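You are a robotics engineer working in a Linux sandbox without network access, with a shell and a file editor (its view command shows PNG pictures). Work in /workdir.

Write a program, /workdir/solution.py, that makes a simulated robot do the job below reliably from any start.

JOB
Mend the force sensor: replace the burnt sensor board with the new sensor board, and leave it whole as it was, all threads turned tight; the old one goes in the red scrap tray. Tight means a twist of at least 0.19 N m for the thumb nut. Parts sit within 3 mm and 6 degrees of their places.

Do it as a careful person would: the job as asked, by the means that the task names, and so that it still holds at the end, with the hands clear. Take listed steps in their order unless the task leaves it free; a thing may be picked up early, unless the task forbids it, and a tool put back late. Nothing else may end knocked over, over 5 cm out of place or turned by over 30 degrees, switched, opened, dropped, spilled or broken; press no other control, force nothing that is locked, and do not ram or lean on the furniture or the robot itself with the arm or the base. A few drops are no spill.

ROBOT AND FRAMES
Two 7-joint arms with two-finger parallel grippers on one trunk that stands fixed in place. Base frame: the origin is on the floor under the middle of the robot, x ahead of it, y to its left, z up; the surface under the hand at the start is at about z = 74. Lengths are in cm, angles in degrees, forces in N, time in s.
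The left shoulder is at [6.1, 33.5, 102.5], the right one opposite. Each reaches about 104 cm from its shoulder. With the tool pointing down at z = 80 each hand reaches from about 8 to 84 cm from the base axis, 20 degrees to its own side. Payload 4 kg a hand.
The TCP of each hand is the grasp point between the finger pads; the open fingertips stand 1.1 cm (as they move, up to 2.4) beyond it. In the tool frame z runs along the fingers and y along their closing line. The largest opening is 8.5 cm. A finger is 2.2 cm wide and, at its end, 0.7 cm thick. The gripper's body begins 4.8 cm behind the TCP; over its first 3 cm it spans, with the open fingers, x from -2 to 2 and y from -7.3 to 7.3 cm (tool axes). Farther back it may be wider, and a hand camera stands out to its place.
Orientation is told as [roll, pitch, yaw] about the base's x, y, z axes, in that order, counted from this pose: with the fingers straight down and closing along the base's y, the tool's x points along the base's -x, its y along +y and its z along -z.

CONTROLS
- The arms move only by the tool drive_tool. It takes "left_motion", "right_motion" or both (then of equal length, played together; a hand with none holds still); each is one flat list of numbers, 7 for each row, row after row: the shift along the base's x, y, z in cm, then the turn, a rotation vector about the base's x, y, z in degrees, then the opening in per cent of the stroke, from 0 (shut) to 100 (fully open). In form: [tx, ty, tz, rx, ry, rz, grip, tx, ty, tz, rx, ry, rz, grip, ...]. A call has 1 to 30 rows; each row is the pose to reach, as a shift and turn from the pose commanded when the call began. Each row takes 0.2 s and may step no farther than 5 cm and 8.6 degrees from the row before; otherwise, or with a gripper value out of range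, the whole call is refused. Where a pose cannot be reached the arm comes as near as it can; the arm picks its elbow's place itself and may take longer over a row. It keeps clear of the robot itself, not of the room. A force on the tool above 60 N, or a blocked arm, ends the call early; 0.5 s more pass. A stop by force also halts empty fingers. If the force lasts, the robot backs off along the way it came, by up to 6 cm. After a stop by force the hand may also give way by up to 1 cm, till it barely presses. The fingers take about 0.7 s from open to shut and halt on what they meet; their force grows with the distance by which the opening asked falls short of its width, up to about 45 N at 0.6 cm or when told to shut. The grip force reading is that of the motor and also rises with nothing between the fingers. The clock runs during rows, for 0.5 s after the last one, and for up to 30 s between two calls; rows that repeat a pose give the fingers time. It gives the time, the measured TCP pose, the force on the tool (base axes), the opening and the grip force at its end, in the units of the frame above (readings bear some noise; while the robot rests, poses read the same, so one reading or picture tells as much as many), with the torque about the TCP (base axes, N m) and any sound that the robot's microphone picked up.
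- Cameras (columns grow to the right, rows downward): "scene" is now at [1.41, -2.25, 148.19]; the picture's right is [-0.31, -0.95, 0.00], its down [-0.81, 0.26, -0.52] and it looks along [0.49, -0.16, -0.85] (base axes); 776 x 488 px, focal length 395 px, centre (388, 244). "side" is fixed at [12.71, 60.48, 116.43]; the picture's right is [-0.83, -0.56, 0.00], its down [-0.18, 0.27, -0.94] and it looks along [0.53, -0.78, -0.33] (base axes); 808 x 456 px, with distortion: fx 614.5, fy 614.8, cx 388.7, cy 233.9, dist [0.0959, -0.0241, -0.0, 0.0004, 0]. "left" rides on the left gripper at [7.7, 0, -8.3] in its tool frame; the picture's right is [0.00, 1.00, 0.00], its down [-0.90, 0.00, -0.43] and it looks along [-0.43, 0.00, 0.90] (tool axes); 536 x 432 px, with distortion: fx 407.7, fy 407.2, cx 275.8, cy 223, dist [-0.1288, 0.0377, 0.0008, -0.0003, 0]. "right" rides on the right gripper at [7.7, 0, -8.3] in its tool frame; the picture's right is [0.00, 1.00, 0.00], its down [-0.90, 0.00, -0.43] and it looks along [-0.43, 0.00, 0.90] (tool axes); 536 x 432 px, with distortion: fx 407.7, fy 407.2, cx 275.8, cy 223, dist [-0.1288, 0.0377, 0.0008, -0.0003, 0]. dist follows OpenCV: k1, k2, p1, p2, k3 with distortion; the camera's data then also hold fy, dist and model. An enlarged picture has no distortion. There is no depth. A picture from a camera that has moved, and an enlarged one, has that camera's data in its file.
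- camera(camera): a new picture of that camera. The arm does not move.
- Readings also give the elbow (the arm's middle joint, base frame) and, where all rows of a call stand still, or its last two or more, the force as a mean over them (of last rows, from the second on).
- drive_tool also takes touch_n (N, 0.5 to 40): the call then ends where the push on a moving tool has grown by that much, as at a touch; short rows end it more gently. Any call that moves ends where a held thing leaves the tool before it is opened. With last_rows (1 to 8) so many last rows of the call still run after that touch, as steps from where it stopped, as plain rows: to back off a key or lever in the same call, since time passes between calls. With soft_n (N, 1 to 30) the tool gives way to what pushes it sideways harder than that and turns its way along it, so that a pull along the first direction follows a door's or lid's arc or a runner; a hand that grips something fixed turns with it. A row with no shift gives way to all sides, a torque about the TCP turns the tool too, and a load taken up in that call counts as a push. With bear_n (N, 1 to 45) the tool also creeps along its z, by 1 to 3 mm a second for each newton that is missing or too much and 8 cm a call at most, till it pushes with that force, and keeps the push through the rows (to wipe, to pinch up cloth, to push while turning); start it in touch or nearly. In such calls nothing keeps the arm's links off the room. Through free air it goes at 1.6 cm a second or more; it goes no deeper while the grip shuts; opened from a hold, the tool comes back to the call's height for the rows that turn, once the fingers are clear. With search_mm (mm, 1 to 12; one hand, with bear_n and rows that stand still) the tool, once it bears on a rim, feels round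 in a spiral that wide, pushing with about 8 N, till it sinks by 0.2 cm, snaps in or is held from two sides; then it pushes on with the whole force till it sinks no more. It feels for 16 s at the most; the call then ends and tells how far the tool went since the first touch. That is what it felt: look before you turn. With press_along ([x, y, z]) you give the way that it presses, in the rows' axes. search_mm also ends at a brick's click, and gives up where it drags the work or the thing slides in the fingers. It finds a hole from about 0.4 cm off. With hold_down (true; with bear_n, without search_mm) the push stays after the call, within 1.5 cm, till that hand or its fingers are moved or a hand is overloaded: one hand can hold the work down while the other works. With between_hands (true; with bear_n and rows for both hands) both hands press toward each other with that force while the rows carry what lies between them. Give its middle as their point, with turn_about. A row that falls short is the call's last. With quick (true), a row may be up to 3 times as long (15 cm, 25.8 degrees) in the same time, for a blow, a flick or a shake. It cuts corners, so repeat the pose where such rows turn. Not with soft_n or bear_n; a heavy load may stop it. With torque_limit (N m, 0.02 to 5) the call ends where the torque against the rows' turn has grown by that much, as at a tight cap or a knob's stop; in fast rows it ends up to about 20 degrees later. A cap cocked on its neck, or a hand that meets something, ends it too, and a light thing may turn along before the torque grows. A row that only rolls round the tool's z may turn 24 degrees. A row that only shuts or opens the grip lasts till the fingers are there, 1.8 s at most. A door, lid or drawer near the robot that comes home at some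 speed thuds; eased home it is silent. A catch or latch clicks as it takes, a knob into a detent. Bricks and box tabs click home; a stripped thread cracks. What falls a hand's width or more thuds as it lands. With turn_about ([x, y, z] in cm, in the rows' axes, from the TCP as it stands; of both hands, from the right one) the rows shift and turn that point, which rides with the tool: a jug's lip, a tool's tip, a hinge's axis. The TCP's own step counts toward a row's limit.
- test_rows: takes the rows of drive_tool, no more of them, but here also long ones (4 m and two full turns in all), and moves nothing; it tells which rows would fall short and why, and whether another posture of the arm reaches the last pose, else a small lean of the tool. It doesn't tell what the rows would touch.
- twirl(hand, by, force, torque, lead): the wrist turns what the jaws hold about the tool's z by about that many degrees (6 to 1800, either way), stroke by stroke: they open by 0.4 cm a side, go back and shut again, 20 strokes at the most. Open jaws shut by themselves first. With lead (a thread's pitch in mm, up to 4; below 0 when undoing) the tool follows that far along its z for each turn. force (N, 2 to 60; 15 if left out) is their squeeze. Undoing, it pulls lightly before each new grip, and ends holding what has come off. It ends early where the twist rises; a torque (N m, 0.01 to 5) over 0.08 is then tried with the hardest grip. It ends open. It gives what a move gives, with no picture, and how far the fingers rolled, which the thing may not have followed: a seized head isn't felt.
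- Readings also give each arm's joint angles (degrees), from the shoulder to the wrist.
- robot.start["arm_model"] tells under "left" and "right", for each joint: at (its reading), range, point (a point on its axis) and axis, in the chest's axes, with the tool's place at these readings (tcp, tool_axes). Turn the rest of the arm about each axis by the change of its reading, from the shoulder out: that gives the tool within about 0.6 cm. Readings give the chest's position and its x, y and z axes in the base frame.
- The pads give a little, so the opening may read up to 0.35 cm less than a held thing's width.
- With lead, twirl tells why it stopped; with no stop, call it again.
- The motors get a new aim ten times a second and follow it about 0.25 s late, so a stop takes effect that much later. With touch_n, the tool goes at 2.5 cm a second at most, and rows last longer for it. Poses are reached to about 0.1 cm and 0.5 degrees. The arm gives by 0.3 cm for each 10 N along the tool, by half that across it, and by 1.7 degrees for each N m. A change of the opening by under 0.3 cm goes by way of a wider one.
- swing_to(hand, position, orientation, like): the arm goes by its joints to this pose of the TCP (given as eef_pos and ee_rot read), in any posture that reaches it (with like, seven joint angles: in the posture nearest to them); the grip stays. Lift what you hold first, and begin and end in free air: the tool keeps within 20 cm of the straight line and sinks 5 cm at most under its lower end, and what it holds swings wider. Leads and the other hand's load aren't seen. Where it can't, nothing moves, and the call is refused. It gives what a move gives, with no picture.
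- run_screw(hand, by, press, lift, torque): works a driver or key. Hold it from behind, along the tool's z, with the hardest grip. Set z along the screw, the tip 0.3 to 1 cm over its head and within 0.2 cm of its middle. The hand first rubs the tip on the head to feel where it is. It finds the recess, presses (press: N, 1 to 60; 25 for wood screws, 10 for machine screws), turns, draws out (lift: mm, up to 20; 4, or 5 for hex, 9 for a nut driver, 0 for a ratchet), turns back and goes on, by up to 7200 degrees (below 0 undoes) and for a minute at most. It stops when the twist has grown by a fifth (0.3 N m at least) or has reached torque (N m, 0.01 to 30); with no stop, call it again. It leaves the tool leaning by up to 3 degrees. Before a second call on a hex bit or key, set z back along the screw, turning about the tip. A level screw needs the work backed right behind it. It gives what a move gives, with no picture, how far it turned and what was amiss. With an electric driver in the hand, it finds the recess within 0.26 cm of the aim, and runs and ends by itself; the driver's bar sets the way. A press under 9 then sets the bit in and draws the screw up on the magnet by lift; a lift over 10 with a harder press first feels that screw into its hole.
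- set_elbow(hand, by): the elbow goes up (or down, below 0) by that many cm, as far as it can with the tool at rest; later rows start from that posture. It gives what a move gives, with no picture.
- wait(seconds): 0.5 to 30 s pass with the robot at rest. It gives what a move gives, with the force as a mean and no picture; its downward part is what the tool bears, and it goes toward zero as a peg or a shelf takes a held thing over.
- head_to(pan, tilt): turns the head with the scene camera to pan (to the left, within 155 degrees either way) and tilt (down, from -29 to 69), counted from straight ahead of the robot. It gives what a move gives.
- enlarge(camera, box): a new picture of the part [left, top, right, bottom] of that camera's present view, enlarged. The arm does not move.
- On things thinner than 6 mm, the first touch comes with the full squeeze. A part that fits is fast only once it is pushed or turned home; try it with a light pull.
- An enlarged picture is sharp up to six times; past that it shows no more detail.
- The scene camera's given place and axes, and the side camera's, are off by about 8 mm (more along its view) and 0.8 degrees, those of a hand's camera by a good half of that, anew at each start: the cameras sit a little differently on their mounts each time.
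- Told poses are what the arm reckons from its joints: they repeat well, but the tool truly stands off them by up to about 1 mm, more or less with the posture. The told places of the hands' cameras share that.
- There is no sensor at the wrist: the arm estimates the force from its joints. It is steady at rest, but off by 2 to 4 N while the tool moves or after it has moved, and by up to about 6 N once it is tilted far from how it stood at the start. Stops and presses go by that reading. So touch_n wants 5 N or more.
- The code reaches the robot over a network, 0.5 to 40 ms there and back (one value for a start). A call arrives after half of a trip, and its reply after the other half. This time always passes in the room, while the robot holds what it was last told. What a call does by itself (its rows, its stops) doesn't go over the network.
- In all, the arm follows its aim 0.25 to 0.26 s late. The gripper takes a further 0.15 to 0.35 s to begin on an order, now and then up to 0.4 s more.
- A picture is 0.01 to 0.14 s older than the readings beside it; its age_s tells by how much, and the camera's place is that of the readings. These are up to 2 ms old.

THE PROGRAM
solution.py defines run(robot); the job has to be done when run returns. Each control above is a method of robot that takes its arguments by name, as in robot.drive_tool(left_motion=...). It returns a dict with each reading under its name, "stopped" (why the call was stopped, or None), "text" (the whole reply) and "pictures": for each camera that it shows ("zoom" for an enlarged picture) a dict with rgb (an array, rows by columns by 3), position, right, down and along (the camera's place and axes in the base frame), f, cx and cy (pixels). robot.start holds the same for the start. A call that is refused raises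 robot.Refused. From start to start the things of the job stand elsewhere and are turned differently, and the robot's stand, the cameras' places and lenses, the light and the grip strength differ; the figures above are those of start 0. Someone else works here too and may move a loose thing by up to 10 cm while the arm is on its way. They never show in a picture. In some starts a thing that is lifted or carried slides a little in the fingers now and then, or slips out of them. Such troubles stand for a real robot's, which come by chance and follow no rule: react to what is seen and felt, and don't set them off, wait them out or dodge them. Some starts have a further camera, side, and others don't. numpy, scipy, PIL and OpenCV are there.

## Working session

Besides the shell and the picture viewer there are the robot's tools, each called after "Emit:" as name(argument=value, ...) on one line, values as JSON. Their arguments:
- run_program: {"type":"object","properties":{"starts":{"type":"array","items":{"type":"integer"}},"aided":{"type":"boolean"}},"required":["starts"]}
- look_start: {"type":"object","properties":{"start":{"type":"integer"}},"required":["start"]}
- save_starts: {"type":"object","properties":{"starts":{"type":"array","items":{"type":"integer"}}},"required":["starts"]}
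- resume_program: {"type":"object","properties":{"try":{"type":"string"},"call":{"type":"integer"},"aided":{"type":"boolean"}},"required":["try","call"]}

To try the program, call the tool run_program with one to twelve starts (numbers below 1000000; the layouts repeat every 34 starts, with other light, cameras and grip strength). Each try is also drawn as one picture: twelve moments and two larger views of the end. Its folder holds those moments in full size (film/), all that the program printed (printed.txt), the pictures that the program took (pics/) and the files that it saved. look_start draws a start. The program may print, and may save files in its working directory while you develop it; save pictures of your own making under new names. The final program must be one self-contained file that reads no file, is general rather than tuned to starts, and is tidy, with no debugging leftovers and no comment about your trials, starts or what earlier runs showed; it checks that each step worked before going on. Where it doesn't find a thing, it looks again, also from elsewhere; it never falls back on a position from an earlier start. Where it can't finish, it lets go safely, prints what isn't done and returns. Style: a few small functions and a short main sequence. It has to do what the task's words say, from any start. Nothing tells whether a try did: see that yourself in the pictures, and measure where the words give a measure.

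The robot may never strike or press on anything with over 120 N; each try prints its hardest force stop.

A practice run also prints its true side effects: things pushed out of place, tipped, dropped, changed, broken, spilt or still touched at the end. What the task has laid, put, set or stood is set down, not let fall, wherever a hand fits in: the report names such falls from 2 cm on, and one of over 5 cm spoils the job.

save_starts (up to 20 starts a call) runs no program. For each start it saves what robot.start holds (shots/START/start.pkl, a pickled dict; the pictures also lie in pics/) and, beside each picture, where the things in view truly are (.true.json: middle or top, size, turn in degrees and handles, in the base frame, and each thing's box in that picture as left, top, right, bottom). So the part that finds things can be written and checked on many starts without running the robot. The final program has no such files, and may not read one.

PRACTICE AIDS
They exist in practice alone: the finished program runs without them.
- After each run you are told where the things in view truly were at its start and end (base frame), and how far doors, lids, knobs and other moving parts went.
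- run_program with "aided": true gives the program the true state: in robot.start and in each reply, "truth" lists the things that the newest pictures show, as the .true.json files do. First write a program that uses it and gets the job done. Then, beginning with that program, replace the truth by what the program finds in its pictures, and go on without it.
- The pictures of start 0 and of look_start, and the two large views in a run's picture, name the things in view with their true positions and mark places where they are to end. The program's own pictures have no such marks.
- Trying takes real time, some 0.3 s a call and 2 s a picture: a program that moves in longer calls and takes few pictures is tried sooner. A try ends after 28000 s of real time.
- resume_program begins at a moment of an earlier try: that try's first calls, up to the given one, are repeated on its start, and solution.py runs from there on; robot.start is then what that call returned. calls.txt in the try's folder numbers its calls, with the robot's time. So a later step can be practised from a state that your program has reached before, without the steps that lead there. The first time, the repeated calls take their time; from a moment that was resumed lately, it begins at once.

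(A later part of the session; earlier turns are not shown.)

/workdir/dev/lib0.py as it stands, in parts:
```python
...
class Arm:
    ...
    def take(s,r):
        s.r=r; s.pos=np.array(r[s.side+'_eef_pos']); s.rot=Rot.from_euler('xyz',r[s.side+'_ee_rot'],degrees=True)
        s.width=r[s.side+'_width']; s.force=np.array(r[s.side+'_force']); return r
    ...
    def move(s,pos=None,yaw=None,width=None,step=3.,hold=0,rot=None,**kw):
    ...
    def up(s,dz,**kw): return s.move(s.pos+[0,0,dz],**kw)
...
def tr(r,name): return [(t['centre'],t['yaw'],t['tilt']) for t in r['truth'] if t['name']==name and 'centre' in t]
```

View /workdir/v/a.png

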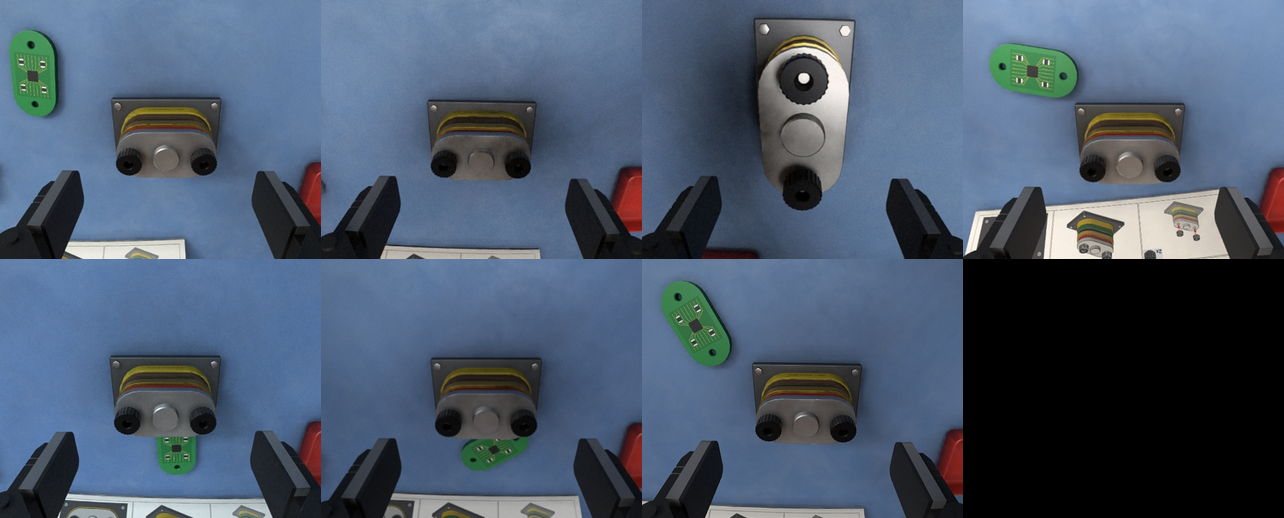

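View /workdir/v/b.png

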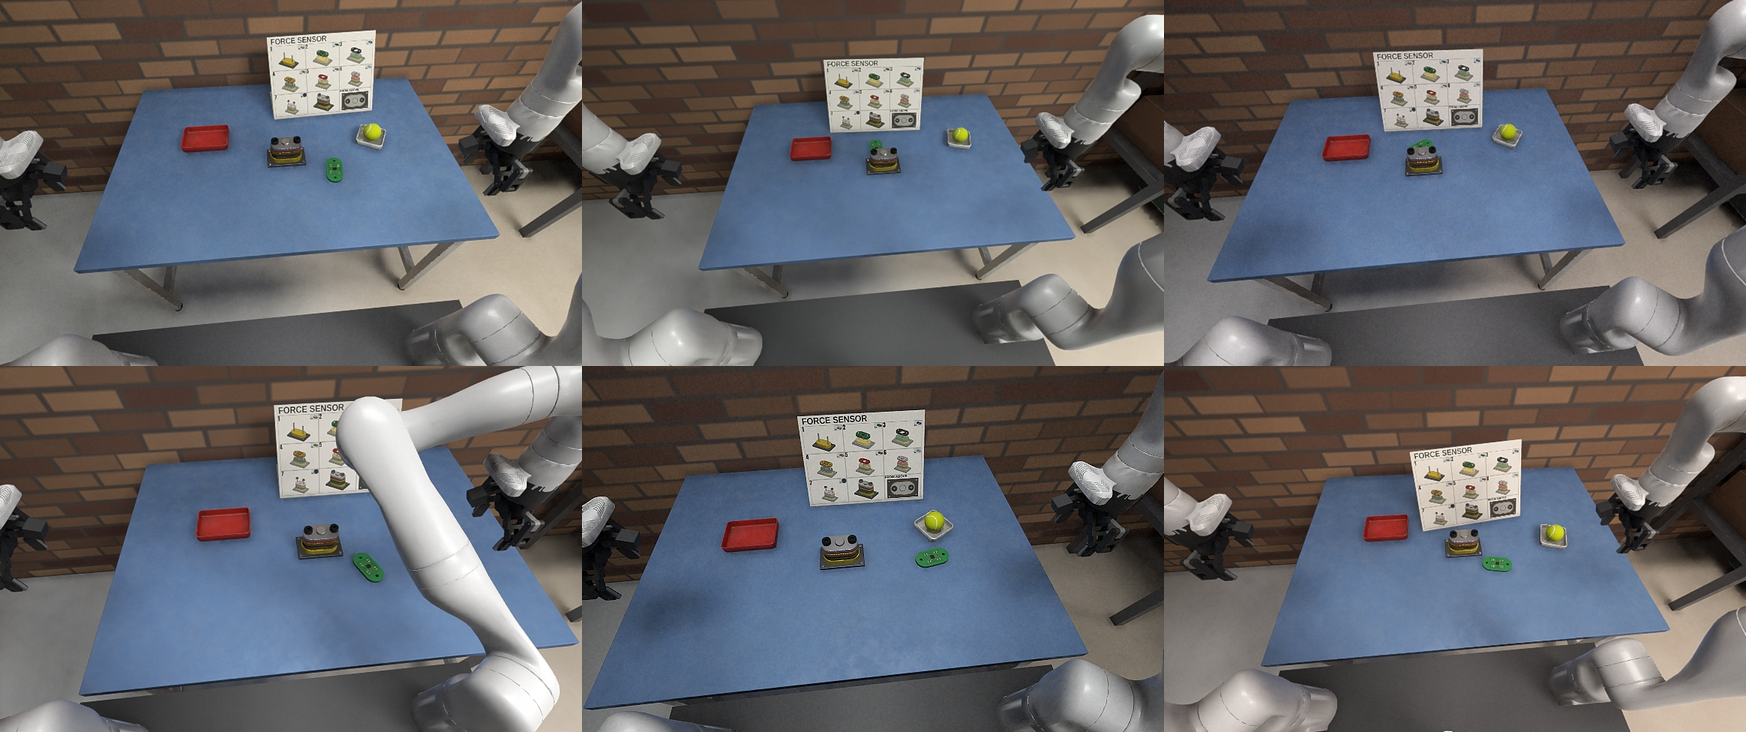

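```bash
cd /workdir && cat > dev/p1_head.py <<'E'
"""Mend the force sensor: take it apart, swap the burnt board for the new one, build it up again.

Poses are 4 x 4 matrices in the base frame (cm).  A thing's frame lies in the middle of its
underside, x along its length and z up.  A hand's frame lies at the TCP: the fingers point
along -z and close along y, and the camera stands on the -x side.
"""
from collections import namedtuple

import cv2
import numpy as np
from scipy.ndimage import map_coordinates
from scipy.spatial.transform import Rotation

# ---------------------------------------------------------------- the things

# An upright prism around (x, 0): a rectangle of half sides a, b, grown by the radius r.
Solid = namedtuple("Solid", "a b r bottom top x holes", defaults=(0.0, ()))
Thing = namedtuple("Thing", "name colour width height solids")

STUDS = (-3.8, 3.8)
STUD_TOP = 9.0


def plate(name, colour, width, height, holes=(), boss=()):
    holes = tuple(holes) + tuple((x, 0, 0.5) for x in STUDS)
    return Thing(name, colour, width, height, (*boss, Solid(2.6, 0, width / 2 - 0.02, 0, height, 0, holes)))


BURNT = plate("burnt sensor board", "brown", 5.8, 1.0)
BOARD = plate("new sensor board", "green", 5.8, 1.0)
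SPACER = plate("spacer frame", "black", 5.2, 1.0, [(0, 0, 1.8)])
CROSS = plate("measuring cross", "yellow", 5.8, 1.2, [(x, y, 0.85) for x in (-1.15, 1.15) for y in (-1.15, 1.15)])
SEAL = plate("dust seal", "red", 5.2, 0.9, [(0, 0, 1.6)])
COVER = plate("tool plate", "silver", 5.6, 1.0, boss=[Solid(0, 0, 1.35, 1.0, 1.8)])
NUT = Thing("thumb nut", "black", 2.6, 1.8, (Solid(0, 0, 1.25, 0.4, 1.8, 0, ((0, 0, 0.45),)),))
TRAY = Thing("scrap tray", "red", 11.5, 3.0, (Solid(7.3, 4.55, 1.2, 2.9, 3.0),))
HOUSING = Thing("sensor housing", "yellow", 6.2, 3.0, (Solid(2.6, 0, 3.1, 1.0, 3.0), Solid(6.9, 4.1, 0.1, 0, 1.0)))


def sensor_solids(stack, nuts):
    """The solids of the sensor with these plates on it and nuts on these studs, from the top down."""
    solids, level = list(HOUSING.solids), HOUSING.height
    for part in stack:
        solids = [s._replace(bottom=s.bottom + level, top=s.top + level) for s in part.solids] + solids
        level += part.height
    nut = NUT.solids[0]
    return [nut._replace(x=x, bottom=nut.bottom + level, top=nut.top + level) if x in nuts
            else Solid(0, 0, 0.31, STUD_TOP - 0.01, STUD_TOP, x) for x in STUDS] + solids


# ---------------------------------------------------------------- geometry

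def pose(x=0.0, y=0.0, z=0.0, yaw=0.0, pitch=0.0, roll=0.0):
    matrix = np.eye(4)
    matrix[:3, :3] = Rotation.from_euler("xyz", [roll, pitch, yaw], degrees=True).as_matrix()
    matrix[:3, 3] = x, y, z
    return matrix


def yaw_of(matrix):
    return np.degrees(np.arctan2(matrix[1, 0], matrix[0, 0]))


def tilt_of(matrix):
    return np.degrees(np.arccos(np.clip(matrix[2, 2], -1, 1)))


def carry(matrix, points):
    return np.asarray(points, float) @ matrix[:3, :3].T + matrix[:3, 3]


def outline(a, b, r, z, x=0.0, y=0.0):
    """Points round a rounded rectangle at the height z, and their outward normals."""
    points, normals = [], []
    corners = np.array([(a, b), (-a, b), (-a, -b), (a, -b), (a, b)], float)
    for k in range(4):
        arc = np.linspace(k, k + 1, int(4 + 4 * r), endpoint=False) * np.pi / 2
        count = int(3 * np.linalg.norm(corners[k + 1] - corners[k]))
        angles = np.r_[arc, np.full(count, (k + 1) * np.pi / 2)]
        core = np.vstack([np.tile(corners[k], (len(arc), 1)),
                          np.linspace(corners[k], corners[k + 1], count, endpoint=False)])
        normals.append(np.c_[np.cos(angles), np.sin(angles), np.zeros(len(angles))])
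        points.append(np.c_[core + (x, y), np.full(len(core), z)] + r * normals[-1])
    return np.vstack(points), np.vstack(normals)


def hull_points(solid):
    return np.vstack([outline(solid.a, solid.b, solid.r, z, solid.x)[0] for z in (solid.bottom, solid.top)])


def fingertip(opening):
    """How far the fingertips stand beyond the TCP."""
    return float(np.interp(opening, [0, 2.6, 3.6, 5.2, 5.8, 7.0, 8.5], [2.4, 2.38, 2.3, 2.06, 1.95, 1.63, 1.1]))


E
cat > dev/p2_vision.py <<'E'
# ---------------------------------------------------------------- seeing

class View:
    """A picture with its camera's pose; `mount` corrects the told pose."""

    def __init__(self, picture, mount):
        self.rgb = cv2.GaussianBlur(picture["rgb"].astype(np.float32), (0, 0), 0.8)
        self.told = np.eye(4)
        self.told[:3] = np.transpose([picture[key] for key in ("right", "down", "along", "position")])
        self.mount = mount
        self.focal = np.array([picture["f"], picture.get("fy", picture["f"])])
        self.centre = np.array([picture["cx"], picture["cy"]])
        self.dist = picture.get("dist", np.zeros(5))
        self.clear = np.ones(self.rgb.shape[:2], np.uint8)

    def project(self, points):
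        local = carry(np.linalg.inv(self.told @ self.mount), points)
        x, y = np.moveaxis(local[..., :2] / np.maximum(local[..., 2:], 0.5), -1, 0).clip(-3, 3)
        k1, k2, p1, p2, k3 = self.dist
        rr = x * x + y * y
        radial = 1 + rr * (k1 + rr * (k2 + rr * k3))
        bent = np.stack([x * radial + 2 * p1 * x * y + p2 * (rr + 2 * x * x),
                         y * radial + 2 * p2 * x * y + p1 * (rr + 2 * y * y)], -1)
        return bent * self.focal + self.centre

    def hide(self, points, mask=None):
        """Strike out what the convex body with these corners covers."""
        hull = cv2.convexHull(np.round(self.project(points)).astype(np.int32))
        cv2.fillConvexPoly(self.clear if mask is None else mask, hull, 0)


def sample(image, pixels, order=1):
    if image.ndim == 3:
        return np.stack([sample(channel, pixels) for channel in np.moveaxis(image, -1, 0)], -1)
    return map_coordinates(image, [pixels[..., 1], pixels[..., 0]], order=order)


def visible_edges(view, solids, place):
    """Points and tangents, in the thing's frame, of the edges that the view shows."""
    eye = carry(np.linalg.inv(place), (view.told @ view.mount)[:3, 3])
    clear, points, normals = view.clear.copy(), [], []
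    for s in solids:
        rims = [outline(s.a, s.b, s.r, s.top, s.x)] + [outline(0, 0, r, s.top, s.x + x, y) for x, y, r in s.holes]
        foot, out = outline(s.a, s.b, s.r, s.bottom, s.x)
        facing = np.sum((eye - foot) * out, 1) * (s.top - s.bottom) > 1
        inner = cv2.erode(clear, np.ones((7, 7), np.uint8), borderValue=0)
        for rim, normal in rims + [(foot[facing], out[facing])]:
            shown = sample(inner, view.project(carry(place, rim)), 0) > 0
            points.append(rim[shown])
            normals.append(normal[shown])
        view.hide(carry(place, hull_points(s)), clear)
    return np.vstack(points), np.cross([0, 0, 1], np.vstack(normals))


def match_edges(view, solids, place, reach):
    """For each edge point the picture's edge within `reach` pixels: point, pixel, normal, contrast."""
    points, tangents = visible_edges(view, solids, place)
    pixels = view.project(carry(place, points))
    along = view.project(carry(place, points + 0.01 * tangents)) - pixels
    along /= np.linalg.norm(along, axis=1, keepdims=True)
    across = along[:, ::-1] * (1, -1)
    steps = np.arange(-reach - 1, reach + 1.01, 0.25)
    line = pixels[:, None] + steps[:, None] * across[:, None]
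    profile = sum(sample(view.rgb, line + side * along[:, None]) for side in (-2, 0, 2)) / 3
    contrast = np.linalg.norm(profile[:, 8:] - profile[:, :-8], axis=2)
    contrast *= sample(view.clear, line[:, 8:], 0) * sample(view.clear, line[:, :-8], 0)
    peaks = (contrast[:, 1:-1] >= contrast[:, 2:]) & (contrast[:, 1:-1] > contrast[:, :-2])
    contrast, steps = contrast[:, 1:-1] * peaks, steps[5:-5]
    best = np.argmax(contrast / (contrast + 25) * np.exp(-(steps / reach) ** 2), axis=1)
    return points, pixels + steps[best, None] * across, across, contrast[np.arange(len(best)), best]


FLAT = (3, 3, 0, 30, 0, 0)
MOUNT_ERROR = (0.4, 0.4, 0.4, 0.4, 0.4, 0.4)


def fit(views, solids, place, play=FLAT, mount_play=(0,) * 6, reaches=(10, 10, 7, 5, 3, 2, 2)):
    """Fit the thing's edges to the pictures; gives its pose and the share of its edges that were found.

    `play` and `mount_play` tell how far the thing and the camera's mount may be off, in the terms of pose()."""
    spread, state, mount = np.r_[play, mount_play], np.zeros(12), views[0].mount

    def apply(state):
        for view in views:
            view.mount = mount @ pose(*(state * spread)[6:])
        return place @ pose(*(state * spread)[:6])

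    def misses(state):
        at = apply(state)
        return np.concatenate([np.sum((view.project(carry(at, points)) - pixels) * across, 1)
                               for view, (points, pixels, across, _) in zip(views, matches)])

    for reach in reaches:
        matches = [match_edges(view, solids, apply(state), reach) for view in views]
        contrast = np.concatenate([match[3] for match in matches])
        for _ in range(3):
            miss = misses(state)
            slope = np.transpose([(misses(state + 1e-4 * step) - miss) / 1e-4 if free else 0 * miss
                                  for step, free in zip(np.eye(12), spread)])
            weight = contrast ** 2 / (contrast ** 2 + 200) / (1 + (3 * miss / reach) ** 2) / reach
            state -= np.linalg.solve(slope.T * weight @ slope + np.eye(12), slope.T * weight @ miss + state)
    found = (np.abs(misses(state)) < 1.6) & (contrast > 7)
    return apply(state), found.sum() / max(len(found), 25)


E
cat > dev/tools.py <<'E'
import json,glob,sys,time,pickle
from PIL import Image
exec(open('/workdir/dev/p1_head.py').read()); exec(open('/workdir/dev/p2_vision.py').read())
np.set_printoptions(precision=3,suppress=True,linewidth=170)
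def load(f):
    p=json.load(open(f.replace('.png','.json'))); p={k:(np.array(v) if isinstance(v,list) else v) for k,v in p.items()}
    p['rgb']=np.array(Image.open(f).convert('RGB')); return p
CAM=np.eye(4); CAM[:3]=np.transpose([[0,1,0],[.9026,0,.4305],[.4305,0,-.9026],[-7.73,0,8.42]])
def hview(f,w=8.5,mount=np.eye(4)):
    v=View(load(f),mount); v.hand=v.told@np.linalg.inv(CAM)
    t=fingertip(w)
    for sg in(1,-1):
        v.hide(carry(v.hand,[(x,sg*(w/2+y),z-t) for x in(-1.3,1.3) for y in(-.2,1.7) for z in(-.2,4)]))
        v.hide(carry(v.hand,[(x,sg*(w/2+y),z-t) for x in(-2,2) for y in(0,5) for z in(3.6,6)]))
    return v
def draw(v,solids,place,sc=2):
    im=cv2.resize(np.clip(v.rgb,0,255).astype(np.uint8),None,fx=sc,fy=sc,interpolation=cv2.INTER_CUBIC)
    m=cv2.resize(v.clear,None,fx=sc,fy=sc)==0; im[m]=im[m]*0.7+np.array([50,0,50])
    for u in v.project(carry(place,visible_edges(v,solids,place)[0])):
        cv2.circle(im,tuple(np.round(((u+.5)*sc-.5)*16).astype(int)),16,(255,0,255),-1,cv2.LINE_AA,4)
    return im
def grid(ims,cols,out='/workdir/v/a.png'):
    h=max(i.shape[0] for i in ims); w=max(i.shape[1] for i in ims)
    M=np.zeros((h*((len(ims)+cols-1)//cols),w*cols,3),np.uint8)
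    for k,i in enumerate(ims): M[k//cols*h:k//cols*h+i.shape[0],k%cols*w:k%cols*w+i.shape[1]]=i
    Image.fromarray(M).save(out)
def six(M): return np.r_[M[:3,3],Rotation.from_matrix(M[:3,:3]).as_euler('xyz',degrees=True)[::-1]]
def truth(s,name):
    for f in glob.glob(f'/workdir/shots/{s%34}/pics/*.true.json'):
        for t in json.load(open(f))['things']:
            if t['name']==name and 'centre' in t: return pose(*t['centre'][:2],t['foot_top_z'][0],t['yaw'])
FULL=[BURNT,SPACER,CROSS,SEAL,COVER]
E
cat > dev/t1.py <<'E'
exec(open('/workdir/dev/tools.py').read())
ims=[]
for s in (1,3,7,14,19,23):
    fs=sorted(f for f in glob.glob(f'runs/008_start{s}/pics/*.png') if '000' not in f and 'scene' not in f)[:4]
    vs=[hview(f) for f in fs]; S=sensor_solids(FULL,STUDS); H=truth(s,'sensor housing')
    t=time.time()
    P,q=fit(vs,S,H,mount_play=MOUNT_ERROR,reaches=(20,20,14,10,10,7,5,3,2,2))
    print(s,six(np.linalg.inv(H)@P),q,six(vs[0].mount),time.time()-t)
    for v in vs: 
        P1,q=fit([v],S,P,reaches=(3,2,2)); print('   ',six(np.linalg.inv(H)@P1)[:4],q)
    if s in(1,19): ims+=[draw(vs[k],S,P)[:760,200:900] for k in (0,2,3)]
grid(ims,3)
E
python3 dev/t1.py
```

```text
1 [0.039 0.062 0.    0.005 0.    0.   ] 0.924800796812749 [-0.098  0.33   0.078 -0.144 -0.171  0.128] 1.3271420001983643
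    [0.044 0.04  0.    0.111] 0.9429065743944637
    [ 0.039  0.068  0.    -0.083] 0.9312977099236641
    [0.043 0.06  0.    0.03 ] 0.933456561922366
    [0.034 0.061 0.    0.106] 0.9030470914127424
3 [ 0.035  0.066  0.    -0.647  0.     0.   ] 0.8852119958634953 [-0.04   0.032 -0.317 -0.279  0.723  0.183] 1.2543537616729736
    [ 0.056  0.036  0.    -0.81 ] 0.8596802841918295
    [ 0.033  0.063  0.    -0.56 ] 0.922509225092251
    [ 0.031  0.075  0.    -0.635] 0.9321266968325792
    [ 0.026  0.077  0.    -0.929] 0.8727272727272727
7 [-0.03  -0.055  0.     0.189  0.     0.   ] 0.9194699286442406 [-0.089 -0.416  0.139 -0.311  0.05  -0.059] 1.258984088897705
    [-0.023 -0.073  0.     0.152] 0.9405772495755518
    [-0.036 -0.055  0.     0.127] 0.9339449541284404
    [-0.027 -0.049  0.     0.25 ] 0.9383259911894273
    [-0.026 -0.055  0.     0.245] 0.8567774936061381
14 [-0.034 -0.123  0.    -0.202  0.     0.   ] 0.9209586945436002 [0.062 0.372 0.286 0.446 0.037 0.264] 1.2247636318206787
    [-0.041 -0.118  0.    -0.215] 0.955249569707401
    [-0.046 -0.125  0.    -0.26 ] 0.9375
    [-0.037 -0.12   0.    -0.249] 0.888045540796964
    [-0.013 -0.12   0.     0.038] 0.9032258064516129
19 [-0.037  0.017  0.    -0.383  0.     0.   ] 0.8787417554540842 [-0.055  0.063  0.281  0.337  0.093  0.182] 1.2409310340881348
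    [-0.041  0.001  0.    -0.581] 0.8932874354561101
    [-0.029  0.021  0.    -0.226] 0.8977272727272727
    [-0.049  0.015  0.    -0.59 ] 0.8895705521472392
    [-0.026  0.013  0.    -0.433] 0.793010752688172
23 [ 0.108  0.041  0.    -0.852  0.     0.   ] 0.8961293483586478 [ 0.016 -0.152 -0.044  0.347  0.025  0.338] 1.2684895992279053
    [ 0.104  0.024  0.    -0.871] 0.9204946996466431
    [ 0.113  0.044  0.    -0.874] 0.922509225092251
    [ 0.123  0.039  0.    -0.766] 0.8651685393258427
    [ 0.086  0.039  0.    -1.07 ] 0.8828125
```

View /workdir/v/a.png

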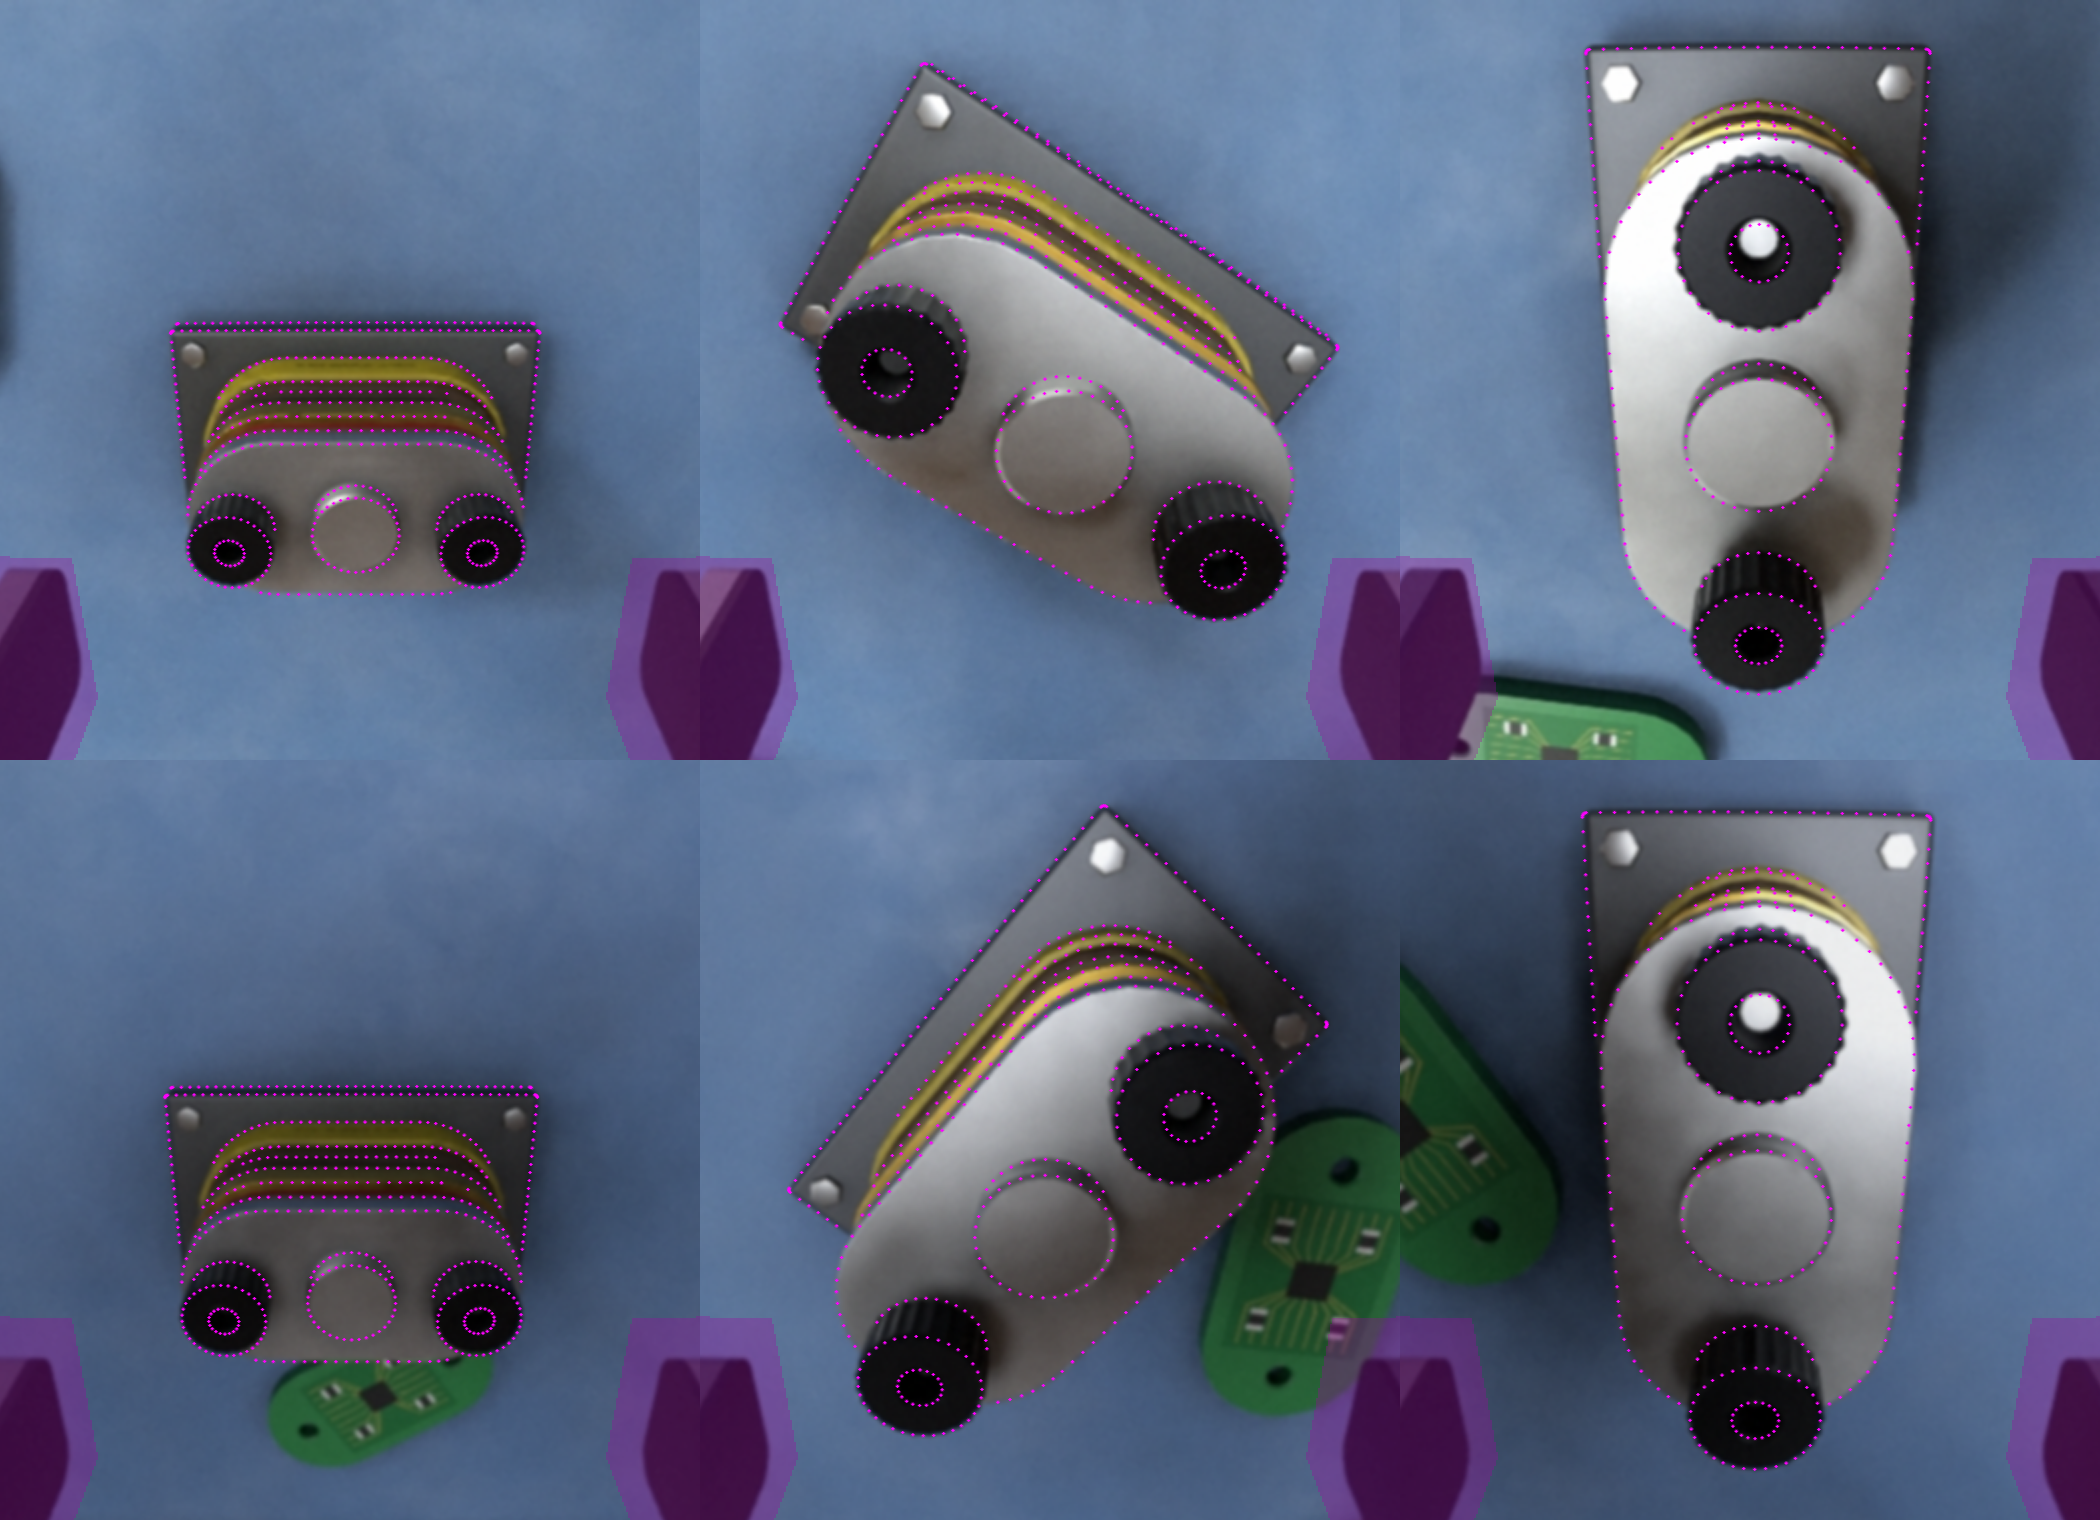

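```bash
cd /workdir && cat > dev/t2.py <<'E'
exec(open('/workdir/dev/tools.py').read())
P6='runs/006_start0/pics/%03d_right.png'
H=truth(0,'sensor housing')
vs=[hview('runs/004_start0/pics/006_right.png'),hview('runs/005_start0/pics/034_right.png',4),hview('runs/005_start0/pics/037_right.png',4),hview('shots/0/pics/000_right.png')]
P,q=fit(vs,sensor_solids(FULL,STUDS),H,mount_play=MOUNT_ERROR,reaches=(14,14,10,10,7,5,3,2,2)); M=vs[0].mount
print(six(np.linalg.inv(H)@P),q,six(M)); pickle.dump(M,open('dev/m0.pkl','wb'))
def radial(v,solids,Pl):
    pts,pix,ac,c=match_edges(v,solids,Pl,4); p2,t=visible_edges(v,solids,Pl); n=np.cross(t,[0,0,1])
    u=v.project(carry(Pl,pts)); du=np.sum((v.project(carry(Pl,pts+.01*n))-u)*ac,1)/.01
    d=np.sum((pix-u)*ac,1)/du; out=[]
    for s in solids:
        for tag,z in(('t',s.top),('b',s.bottom)):
            dd=np.hypot(np.maximum(abs(pts[:,0]-s.x)-s.a,0),np.maximum(abs(pts[:,1])-s.b,0))
            m=(abs(pts[:,2]-z)<1e-3)&(abs(dd-s.r)<1e-3)&(c>6)
            if m.sum()>5: out.append(f'{tag}{z:.1f}r{s.r:.2f}:{np.median(d[m]):+.3f}')
        for x,y,r in s.holes:
            m=(abs(pts[:,2]-s.top)<1e-3)&(abs(np.hypot(pts[:,0]-s.x-x,pts[:,1]-y)-r)<1e-3)&(c>6)
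            if m.sum()>8:
                k=np.linalg.lstsq(np.c_[n[m,:2],np.ones(m.sum())],d[m],rcond=None)[0]; out.append(f'h({x+k[0]:.2f},{y+k[1]:.2f},{r+k[2]:.2f})')
    print('      ',' '.join(out))
for n,k,w in((91,5,7),(107,4,6.6),(122,3,7.2),(138,2,6.6),(153,1,7.2),(169,0,7.2)):
    v=hview(P6%n,w,M); S=sensor_solids(FULL[:k],()); P1,q=fit([v],S,P,reaches=(5,3,2,2)); print('stack',k,six(np.linalg.inv(H)@P1)[:4],round(q,2))
    if k in(0,5): radial(v,S,P1)
for n,part,xy in((69,NUT,(42,-8.1)),(88,NUT,(50,-8)),(104,COVER,(55,-35.2)),(119,SEAL,(45,-35.3)),(135,CROSS,(35.1,-35.1)),(150,SPACER,(43,-19.2)),(166,BURNT,(52,6.9))):
    v=hview(P6%n,part.width+1.5,M); T=pose(*xy,74,-90); P1,q=fit([v],part.solids,T@pose(.2,-.2,0,3),play=(3,3,.3,30,0,0)); print('table',part.name,six(np.linalg.inv(T)@P1)[:4],round(q,2)); radial(v,part.solids,P1)
ims=[]
for n,part,x,z in((62,NUT,0,-3.4),(82,NUT,0,-3.6),(96,COVER,-.8,-2.25),(112,SEAL,-.8,-2.3),(127,CROSS,-.8,-2.2),(143,SPACER,-.8,-2.3),(159,BURNT,-.8,-2.2)):
    v=hview(P6%n,part.width,M); P1,q=fit([v],part.solids,v.hand@pose(x,0,z),play=(1,.05,.5,.5,10,.5)); print('hand',part.name,six(np.linalg.inv(v.hand)@P1),six(P1),round(q,2)); radial(v,part.solids,P1)
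    ims.append(draw(v,part.solids,P1,1.3))
grid(ims[:6],3)
E
python3 dev/t2.py
```

```text
[ 0.001 -0.037  0.    -0.007  0.     0.   ] 0.9010033444816054 [ 0.05   0.175  0.259 -0.415 -0.289 -0.074]
stack 5 [-0.031 -0.04   0.     0.039] 0.97
       t9.0r0.31:-0.005 t9.0r0.31:+0.000 t8.9r1.35:-0.056 b8.1r1.35:+0.043 t8.1r2.78:+0.000 h(-3.82,0.01,0.51) h(3.84,0.01,0.52) b5.0r2.88:-0.065 t3.0r3.10:-0.035 b1.0r3.10:+0.026 t1.0r0.10:+0.038
stack 4 [-0.035 -0.034  0.     0.149] 0.92
stack 3 [-0.007 -0.037  0.     0.091] 0.87
stack 2 [-0.077 -0.065  0.     0.107] 0.9
stack 1 [-0.045 -0.009  0.     0.185] 0.95
stack 0 [-0.014 -0.044  0.     0.217] 0.98
       t9.0r0.31:-0.018 t9.0r0.31:-0.007 t3.0r3.10:-0.014 b1.0r3.10:-0.085 t1.0r0.10:-0.014
table thumb nut [-0.077 -0.052  0.062  5.172] 0.79
       t1.8r1.25:-0.011 b0.4r1.25:+0.011 h(0.02,0.01,0.49)
table thumb nut [-0.084 -0.061  0.055  2.79 ] 0.83
       t1.8r1.25:-0.015 b0.4r1.25:+0.011 h(0.01,0.02,0.49)
table tool plate [-0.026 -0.015  0.003 -0.091] 0.98
       t1.8r1.35:-0.033 b1.0r1.35:+0.046 t1.0r2.78:+0.000 b0.0r2.78:-0.053 h(-3.81,0.00,0.51) h(3.81,-0.01,0.48)
table dust seal [-0.086 -0.021  0.055  0.058] 0.78
       t0.9r2.58:+0.000 b0.0r2.58:+0.011 h(-0.03,-0.01,1.68) h(-3.81,-0.01,0.45) h(3.78,-0.06,0.44)
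table measuring cross [-0.016 -0.011  0.033 -0.117] 0.78
       t1.2r2.88:+0.000 b0.0r2.88:-0.062 h(-1.16,-1.17,0.85) h(-1.19,1.23,0.87) h(1.25,-1.25,0.92) h(1.23,1.22,0.89) h(-3.81,-0.01,0.50) h(3.81,-0.02,0.49)
table spacer frame [-0.106 -0.029  0.048  0.211] 0.79
       t1.0r2.58:+0.000 b0.0r2.58:+0.000 h(0.04,-0.02,1.88) h(-3.80,0.03,0.52) h(3.81,-0.03,0.47)
table burnt sensor board [-0.017 -0.085  0.028  0.323] 0.88
       t1.0r2.88:+0.000 h(-3.80,0.02,0.45) h(3.80,-0.06,0.44)
hand thumb nut [-0.073  0.024 -3.482  0.     2.899 -0.001] [ 64.5   -18.84   85.54  -90.01    2.887  -0.112] 0.69
       t1.8r1.25:+0.000 b0.4r1.25:+0.000 h(-0.02,-0.03,0.51)
hand thumb nut [-0.074  0.015 -3.659  0.001  1.856 -0.047] [ 64.479 -11.166  85.371 -90.036   1.856   0.192] 0.76
       t1.8r1.25:+0.000 b0.4r1.25:+0.000 h(0.01,-0.01,0.49)
hand tool plate [-0.866  0.036 -2.219 -0.103  0.625  0.085] [ 64.436 -14.996  83.655 -90.108   0.672   0.307] 0.84
       t1.8r1.35:-0.021 b1.0r1.35:+0.081 t1.0r2.78:+0.000 b0.0r2.78:+0.024 h(-3.82,-0.01,0.51) h(3.80,-0.03,0.50)
hand dust seal [-0.86   0.032 -2.176  0.028  0.457  0.001] [ 64.539 -14.982  83.803 -90.009   0.552   0.009] 0.82
       t0.9r2.58:+0.000 b0.0r2.58:+0.006 h(-0.03,0.01,1.63) h(-3.79,-0.02,0.50) h(3.81,-0.03,0.49)
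hand measuring cross [-0.945  0.036 -2.139 -0.184  0.26  -0.029] [ 64.544 -14.931  83.733 -90.21    0.335   0.028] 0.71
       t1.2r2.88:+0.000 b0.0r2.88:+0.042 h(-1.19,-1.17,0.86) h(-1.20,1.18,0.87) h(1.21,-1.17,0.87) h(1.17,1.19,0.86) h(-3.81,-0.01,0.51) h(3.81,-0.03,0.50)
hand spacer frame [-0.946  0.026 -2.265  0.018  0.64   0.007] [ 64.523 -14.865  83.734 -90.088   0.741   0.332] 0.77
       t1.0r2.58:-0.006 b0.0r2.58:+0.018 h(0.03,-0.01,1.81) h(-3.81,-0.00,0.51) h(3.83,-0.02,0.49)
hand burnt sensor board [-0.993  0.031 -2.179 -0.027 -0.247  0.053] [ 64.51  -14.867  83.666 -90.081  -0.031   0.185] 0.79
       t1.0r2.88:-0.007 h(-3.81,-0.02,0.47) h(3.85,-0.02,0.48)
```

```bash
cd /workdir && sed -i 's/(x, y, 0.85) for x in (-1.15, 1.15) for y in (-1.15, 1.15)/(x, y, 0.87) for x in (-1.2, 1.2) for y in (-1.2, 1.2)/; s/((0, 0, 0.45),)/((0, 0, 0.5),)/' dev/p1_head.py && cat > dev/t3.py <<'E'
exec(open('/workdir/dev/tools.py').read())
from collections import defaultdict
D=defaultdict(list)
def feat(c,T): c=c+4;T=T+4; return [np.log(c[0]/c[1]),np.log(c[2]/c[1]),c.mean()/T.mean()]
def col(v,P,pts):
    u=v.project(carry(P,pts))
    if (sample(v.clear,u,0)==0).any(): return None
    return np.median(sample(v.rgb,u),0)
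def tab(v):
    r=v.rgb.reshape(-1,3); m=(r[:,2]>1.3*r[:,0])&(r[:,2]>50); return np.median(r[m],0)
for s in range(34):
  for cam in('scene','left','right'):
    f=f'shots/{s}/pics/000_{cam}.png'; v=View(load(f),np.eye(4)) if cam=='scene' else hview(f); T=tab(v); k='S' if cam=='scene' else 'H'
    D[k,'table'].append(feat(T,T)[:2]+[T.mean()])
    for nm,P,pts in(('green',truth(s,'new sensor board'),[(x,y,1) for x in(-3.5,3.5) for y in(-1.2,1.2)]),('tray',truth(s,'sensor housing')@pose(-30,11.5),[(0,0,.4),(2,0,.4),(-2,1,.4)]),
        ('cover',truth(s,'sensor housing'),[(0,0,8.9),(0,2,8.1),(0,-2,8.1)]),('nut',truth(s,'sensor housing'),[(3.8,.7,9.9),(3.8,-.7,9.9),(-3.8,.7,9.9),(-3.8,-.7,9.9)])):
        c=col(v,P,pts)
        if c is not None: D[k,nm].append(feat(c,T))
for k in sorted(D): print(k,len(D[k]),np.percentile(D[k],[3,15,50,85,97],axis=0).T.round(2).tolist())
M=pickle.load(open('dev/m0.pkl','rb')); P6='runs/006_start0/pics/%03d_right.png'
for n,part,xy in((69,NUT,(42,-8.1)),(88,NUT,(50,-8)),(104,COVER,(55,-35.2)),(119,COVER,(55,-35.2)),(119,SEAL,(45,-35.3)),(135,CROSS,(35.1,-35.1)),(150,SPACER,(43,-19.2)),(166,BURNT,(52,6.9)),(169,BOARD,(56.5,-20.3))):
    v=hview(P6%n,7,M); T=tab(v); c=col(v,pose(*xy,74,-90),[(0,.8,1.8),(0,-.8,1.8)] if part is NUT else [(x,y,1) for x in(-3.5,3.5) for y in(-1.4,1.4)]); print(part.name,c,np.array(feat(c,T)),np.array(feat(T,T)))
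E
python3 dev/t3.py
```

```text
('H', 'cover') 15 [[-0.02, 0.0, 0.02, 0.06, 0.1], [-0.06, -0.03, -0.01, 0.01, 0.07], [0.87, 0.92, 0.99, 1.16, 1.27]]
('H', 'green') 36 [[-0.89, -0.88, -0.82, -0.76, -0.66], [-0.61, -0.58, -0.55, -0.49, -0.46], [0.6, 0.64, 0.67, 0.71, 0.77]]
('H', 'nut') 3 [[-0.09, -0.07, -0.03, 0.0, 0.01], [0.03, 0.04, 0.05, 0.09, 0.11], [0.2, 0.21, 0.24, 0.25, 0.26]]
('H', 'table') 68 [[-0.3, -0.25, -0.21, -0.19, -0.16], [0.21, 0.23, 0.26, 0.29, 0.32], [90.25, 101.3, 111.01, 124.26, 139.95]]
('H', 'tray') 33 [[1.12, 1.13, 1.19, 1.24, 1.27], [-0.2, -0.17, -0.14, -0.1, -0.08], [0.66, 0.68, 0.71, 0.74, 0.76]]
('S', 'cover') 34 [[-0.17, -0.05, 0.02, 0.05, 0.08], [-0.05, -0.03, 0.0, 0.08, 0.2], [0.86, 0.91, 0.98, 1.08, 1.17]]
('S', 'green') 34 [[-0.87, -0.84, -0.73, -0.5, -0.41], [-0.6, -0.54, -0.45, -0.2, -0.15], [0.59, 0.62, 0.66, 0.77, 0.83]]
('S', 'nut') 34 [[-0.24, -0.19, -0.11, -0.04, 0.03], [-0.11, 0.07, 0.15, 0.23, 0.26], [0.19, 0.24, 0.53, 0.96, 1.01]]
('S', 'table') 34 [[-0.26, -0.24, -0.22, -0.2, -0.18], [0.22, 0.23, 0.26, 0.29, 0.31], [97.4, 103.85, 113.76, 127.97, 138.68]]
('S', 'tray') 34 [[0.02, 1.08, 1.16, 1.21, 1.23], [-0.17, -0.15, -0.11, -0.06, 0.05], [0.23, 0.59, 0.67, 0.75, 0.77]]
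thumb nut [34.721 32.292 33.738] [0.065 0.039 0.294] [-0.164  0.237  1.   ]
thumb nut [37.362 35.772 36.699] [0.039 0.023 0.329] [-0.168  0.243  1.   ]
tool plate [210.143 201.081 198.403] [ 0.043 -0.013  1.511] [-0.164  0.234  1.   ]
tool plate [166.444 152.744 145.774] [ 0.084 -0.045  1.011] [-0.166  0.223  1.   ]
dust seal [191.503  66.041  60.403] [ 1.026 -0.084  0.699] [-0.166  0.223  1.   ]
measuring cross [193.811 148.931  61.959] [ 0.257 -0.841  0.979] [-0.166  0.229  1.   ]
spacer frame [74.368 69.715 69.335] [ 0.061 -0.005  0.48 ] [-0.171  0.23   1.   ]
burnt sensor board [86.594 59.555 44.414] [ 0.354 -0.272  0.511] [-0.164  0.236  1.   ]Traceback (most recent call last):
  File "/workdir/dev/t3.py", line 22, in <module>
    v=hview(P6%n,7,M); T=tab(v); c=col(v,pose(*xy,74,-90),[(0,.8,1.8),(0,-.8,1.8)] if part is NUT else [(x,y,1) for x in(-3.5,3.5) for y in(-1.4,1.4)]); print(part.name,c,np.array(feat(c,T)),np.array(feat(T,T)))
                                                                                                                                                                                    ~~~~^^^^^
  File "/workdir/dev/t3.py", line 4, in feat
    def feat(c,T): c=c+4;T=T+4; return [np.log(c[0]/c[1]),np.log(c[2]/c[1]),c.mean()/T.mean()]
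                     ~^~
TypeError: unsupported operand type(s) for +: 'NoneType' and 'int'
```

```bash
cd /workdir && cat > dev/e5.py <<'E'
def run(robot):
    a=Arm(robot,'right'); N=min(tr(robot.start,'thumb nut'),key=lambda t:t[0][1])[0]
    nut=lambda: min(tr(robot.camera(camera='right'),'thumb nut'),key=lambda t:t[0][1])[1]
    Arm(robot,'left').move([36,46,102],yaw=90)
    a.move([*N[:2],90],yaw=-90,width=4); a.move([*N[:2],85.45],step=1)
    if N[1]<-17:
        for T in (.12,.19,.25,.32,.4,.5,.7,1.2):
            r=a.take(robot.twirl(hand='right',by=60,lead=1.25,torque=T)); print(T,nut(),r['time_s'],r['stopped'],[l for l in r['text'].split('\n') if 'sound' in l or 'roll' in l or 'crack' in l])
    else:
        a.move(width=0,hold=4)
        for y in (-90,-84,-78,-70,-76,-82,-86,-90,-93,-96,-99,-102,-105,-108,-112,-116,-120):
            r=a.move(yaw=y,hold=3); print(y,r['right_ee_rot'][2],nut(),r['right_ft_torque'][2],a.width,[l for l in r['text'].split('\n') if 'sound' in l or 'crack' in l])
        a.move(width=4,hold=3)
    a.up(5)
E
cat dev/lib0.py dev/e5.py > solution.py
```

```text
(no output)
```

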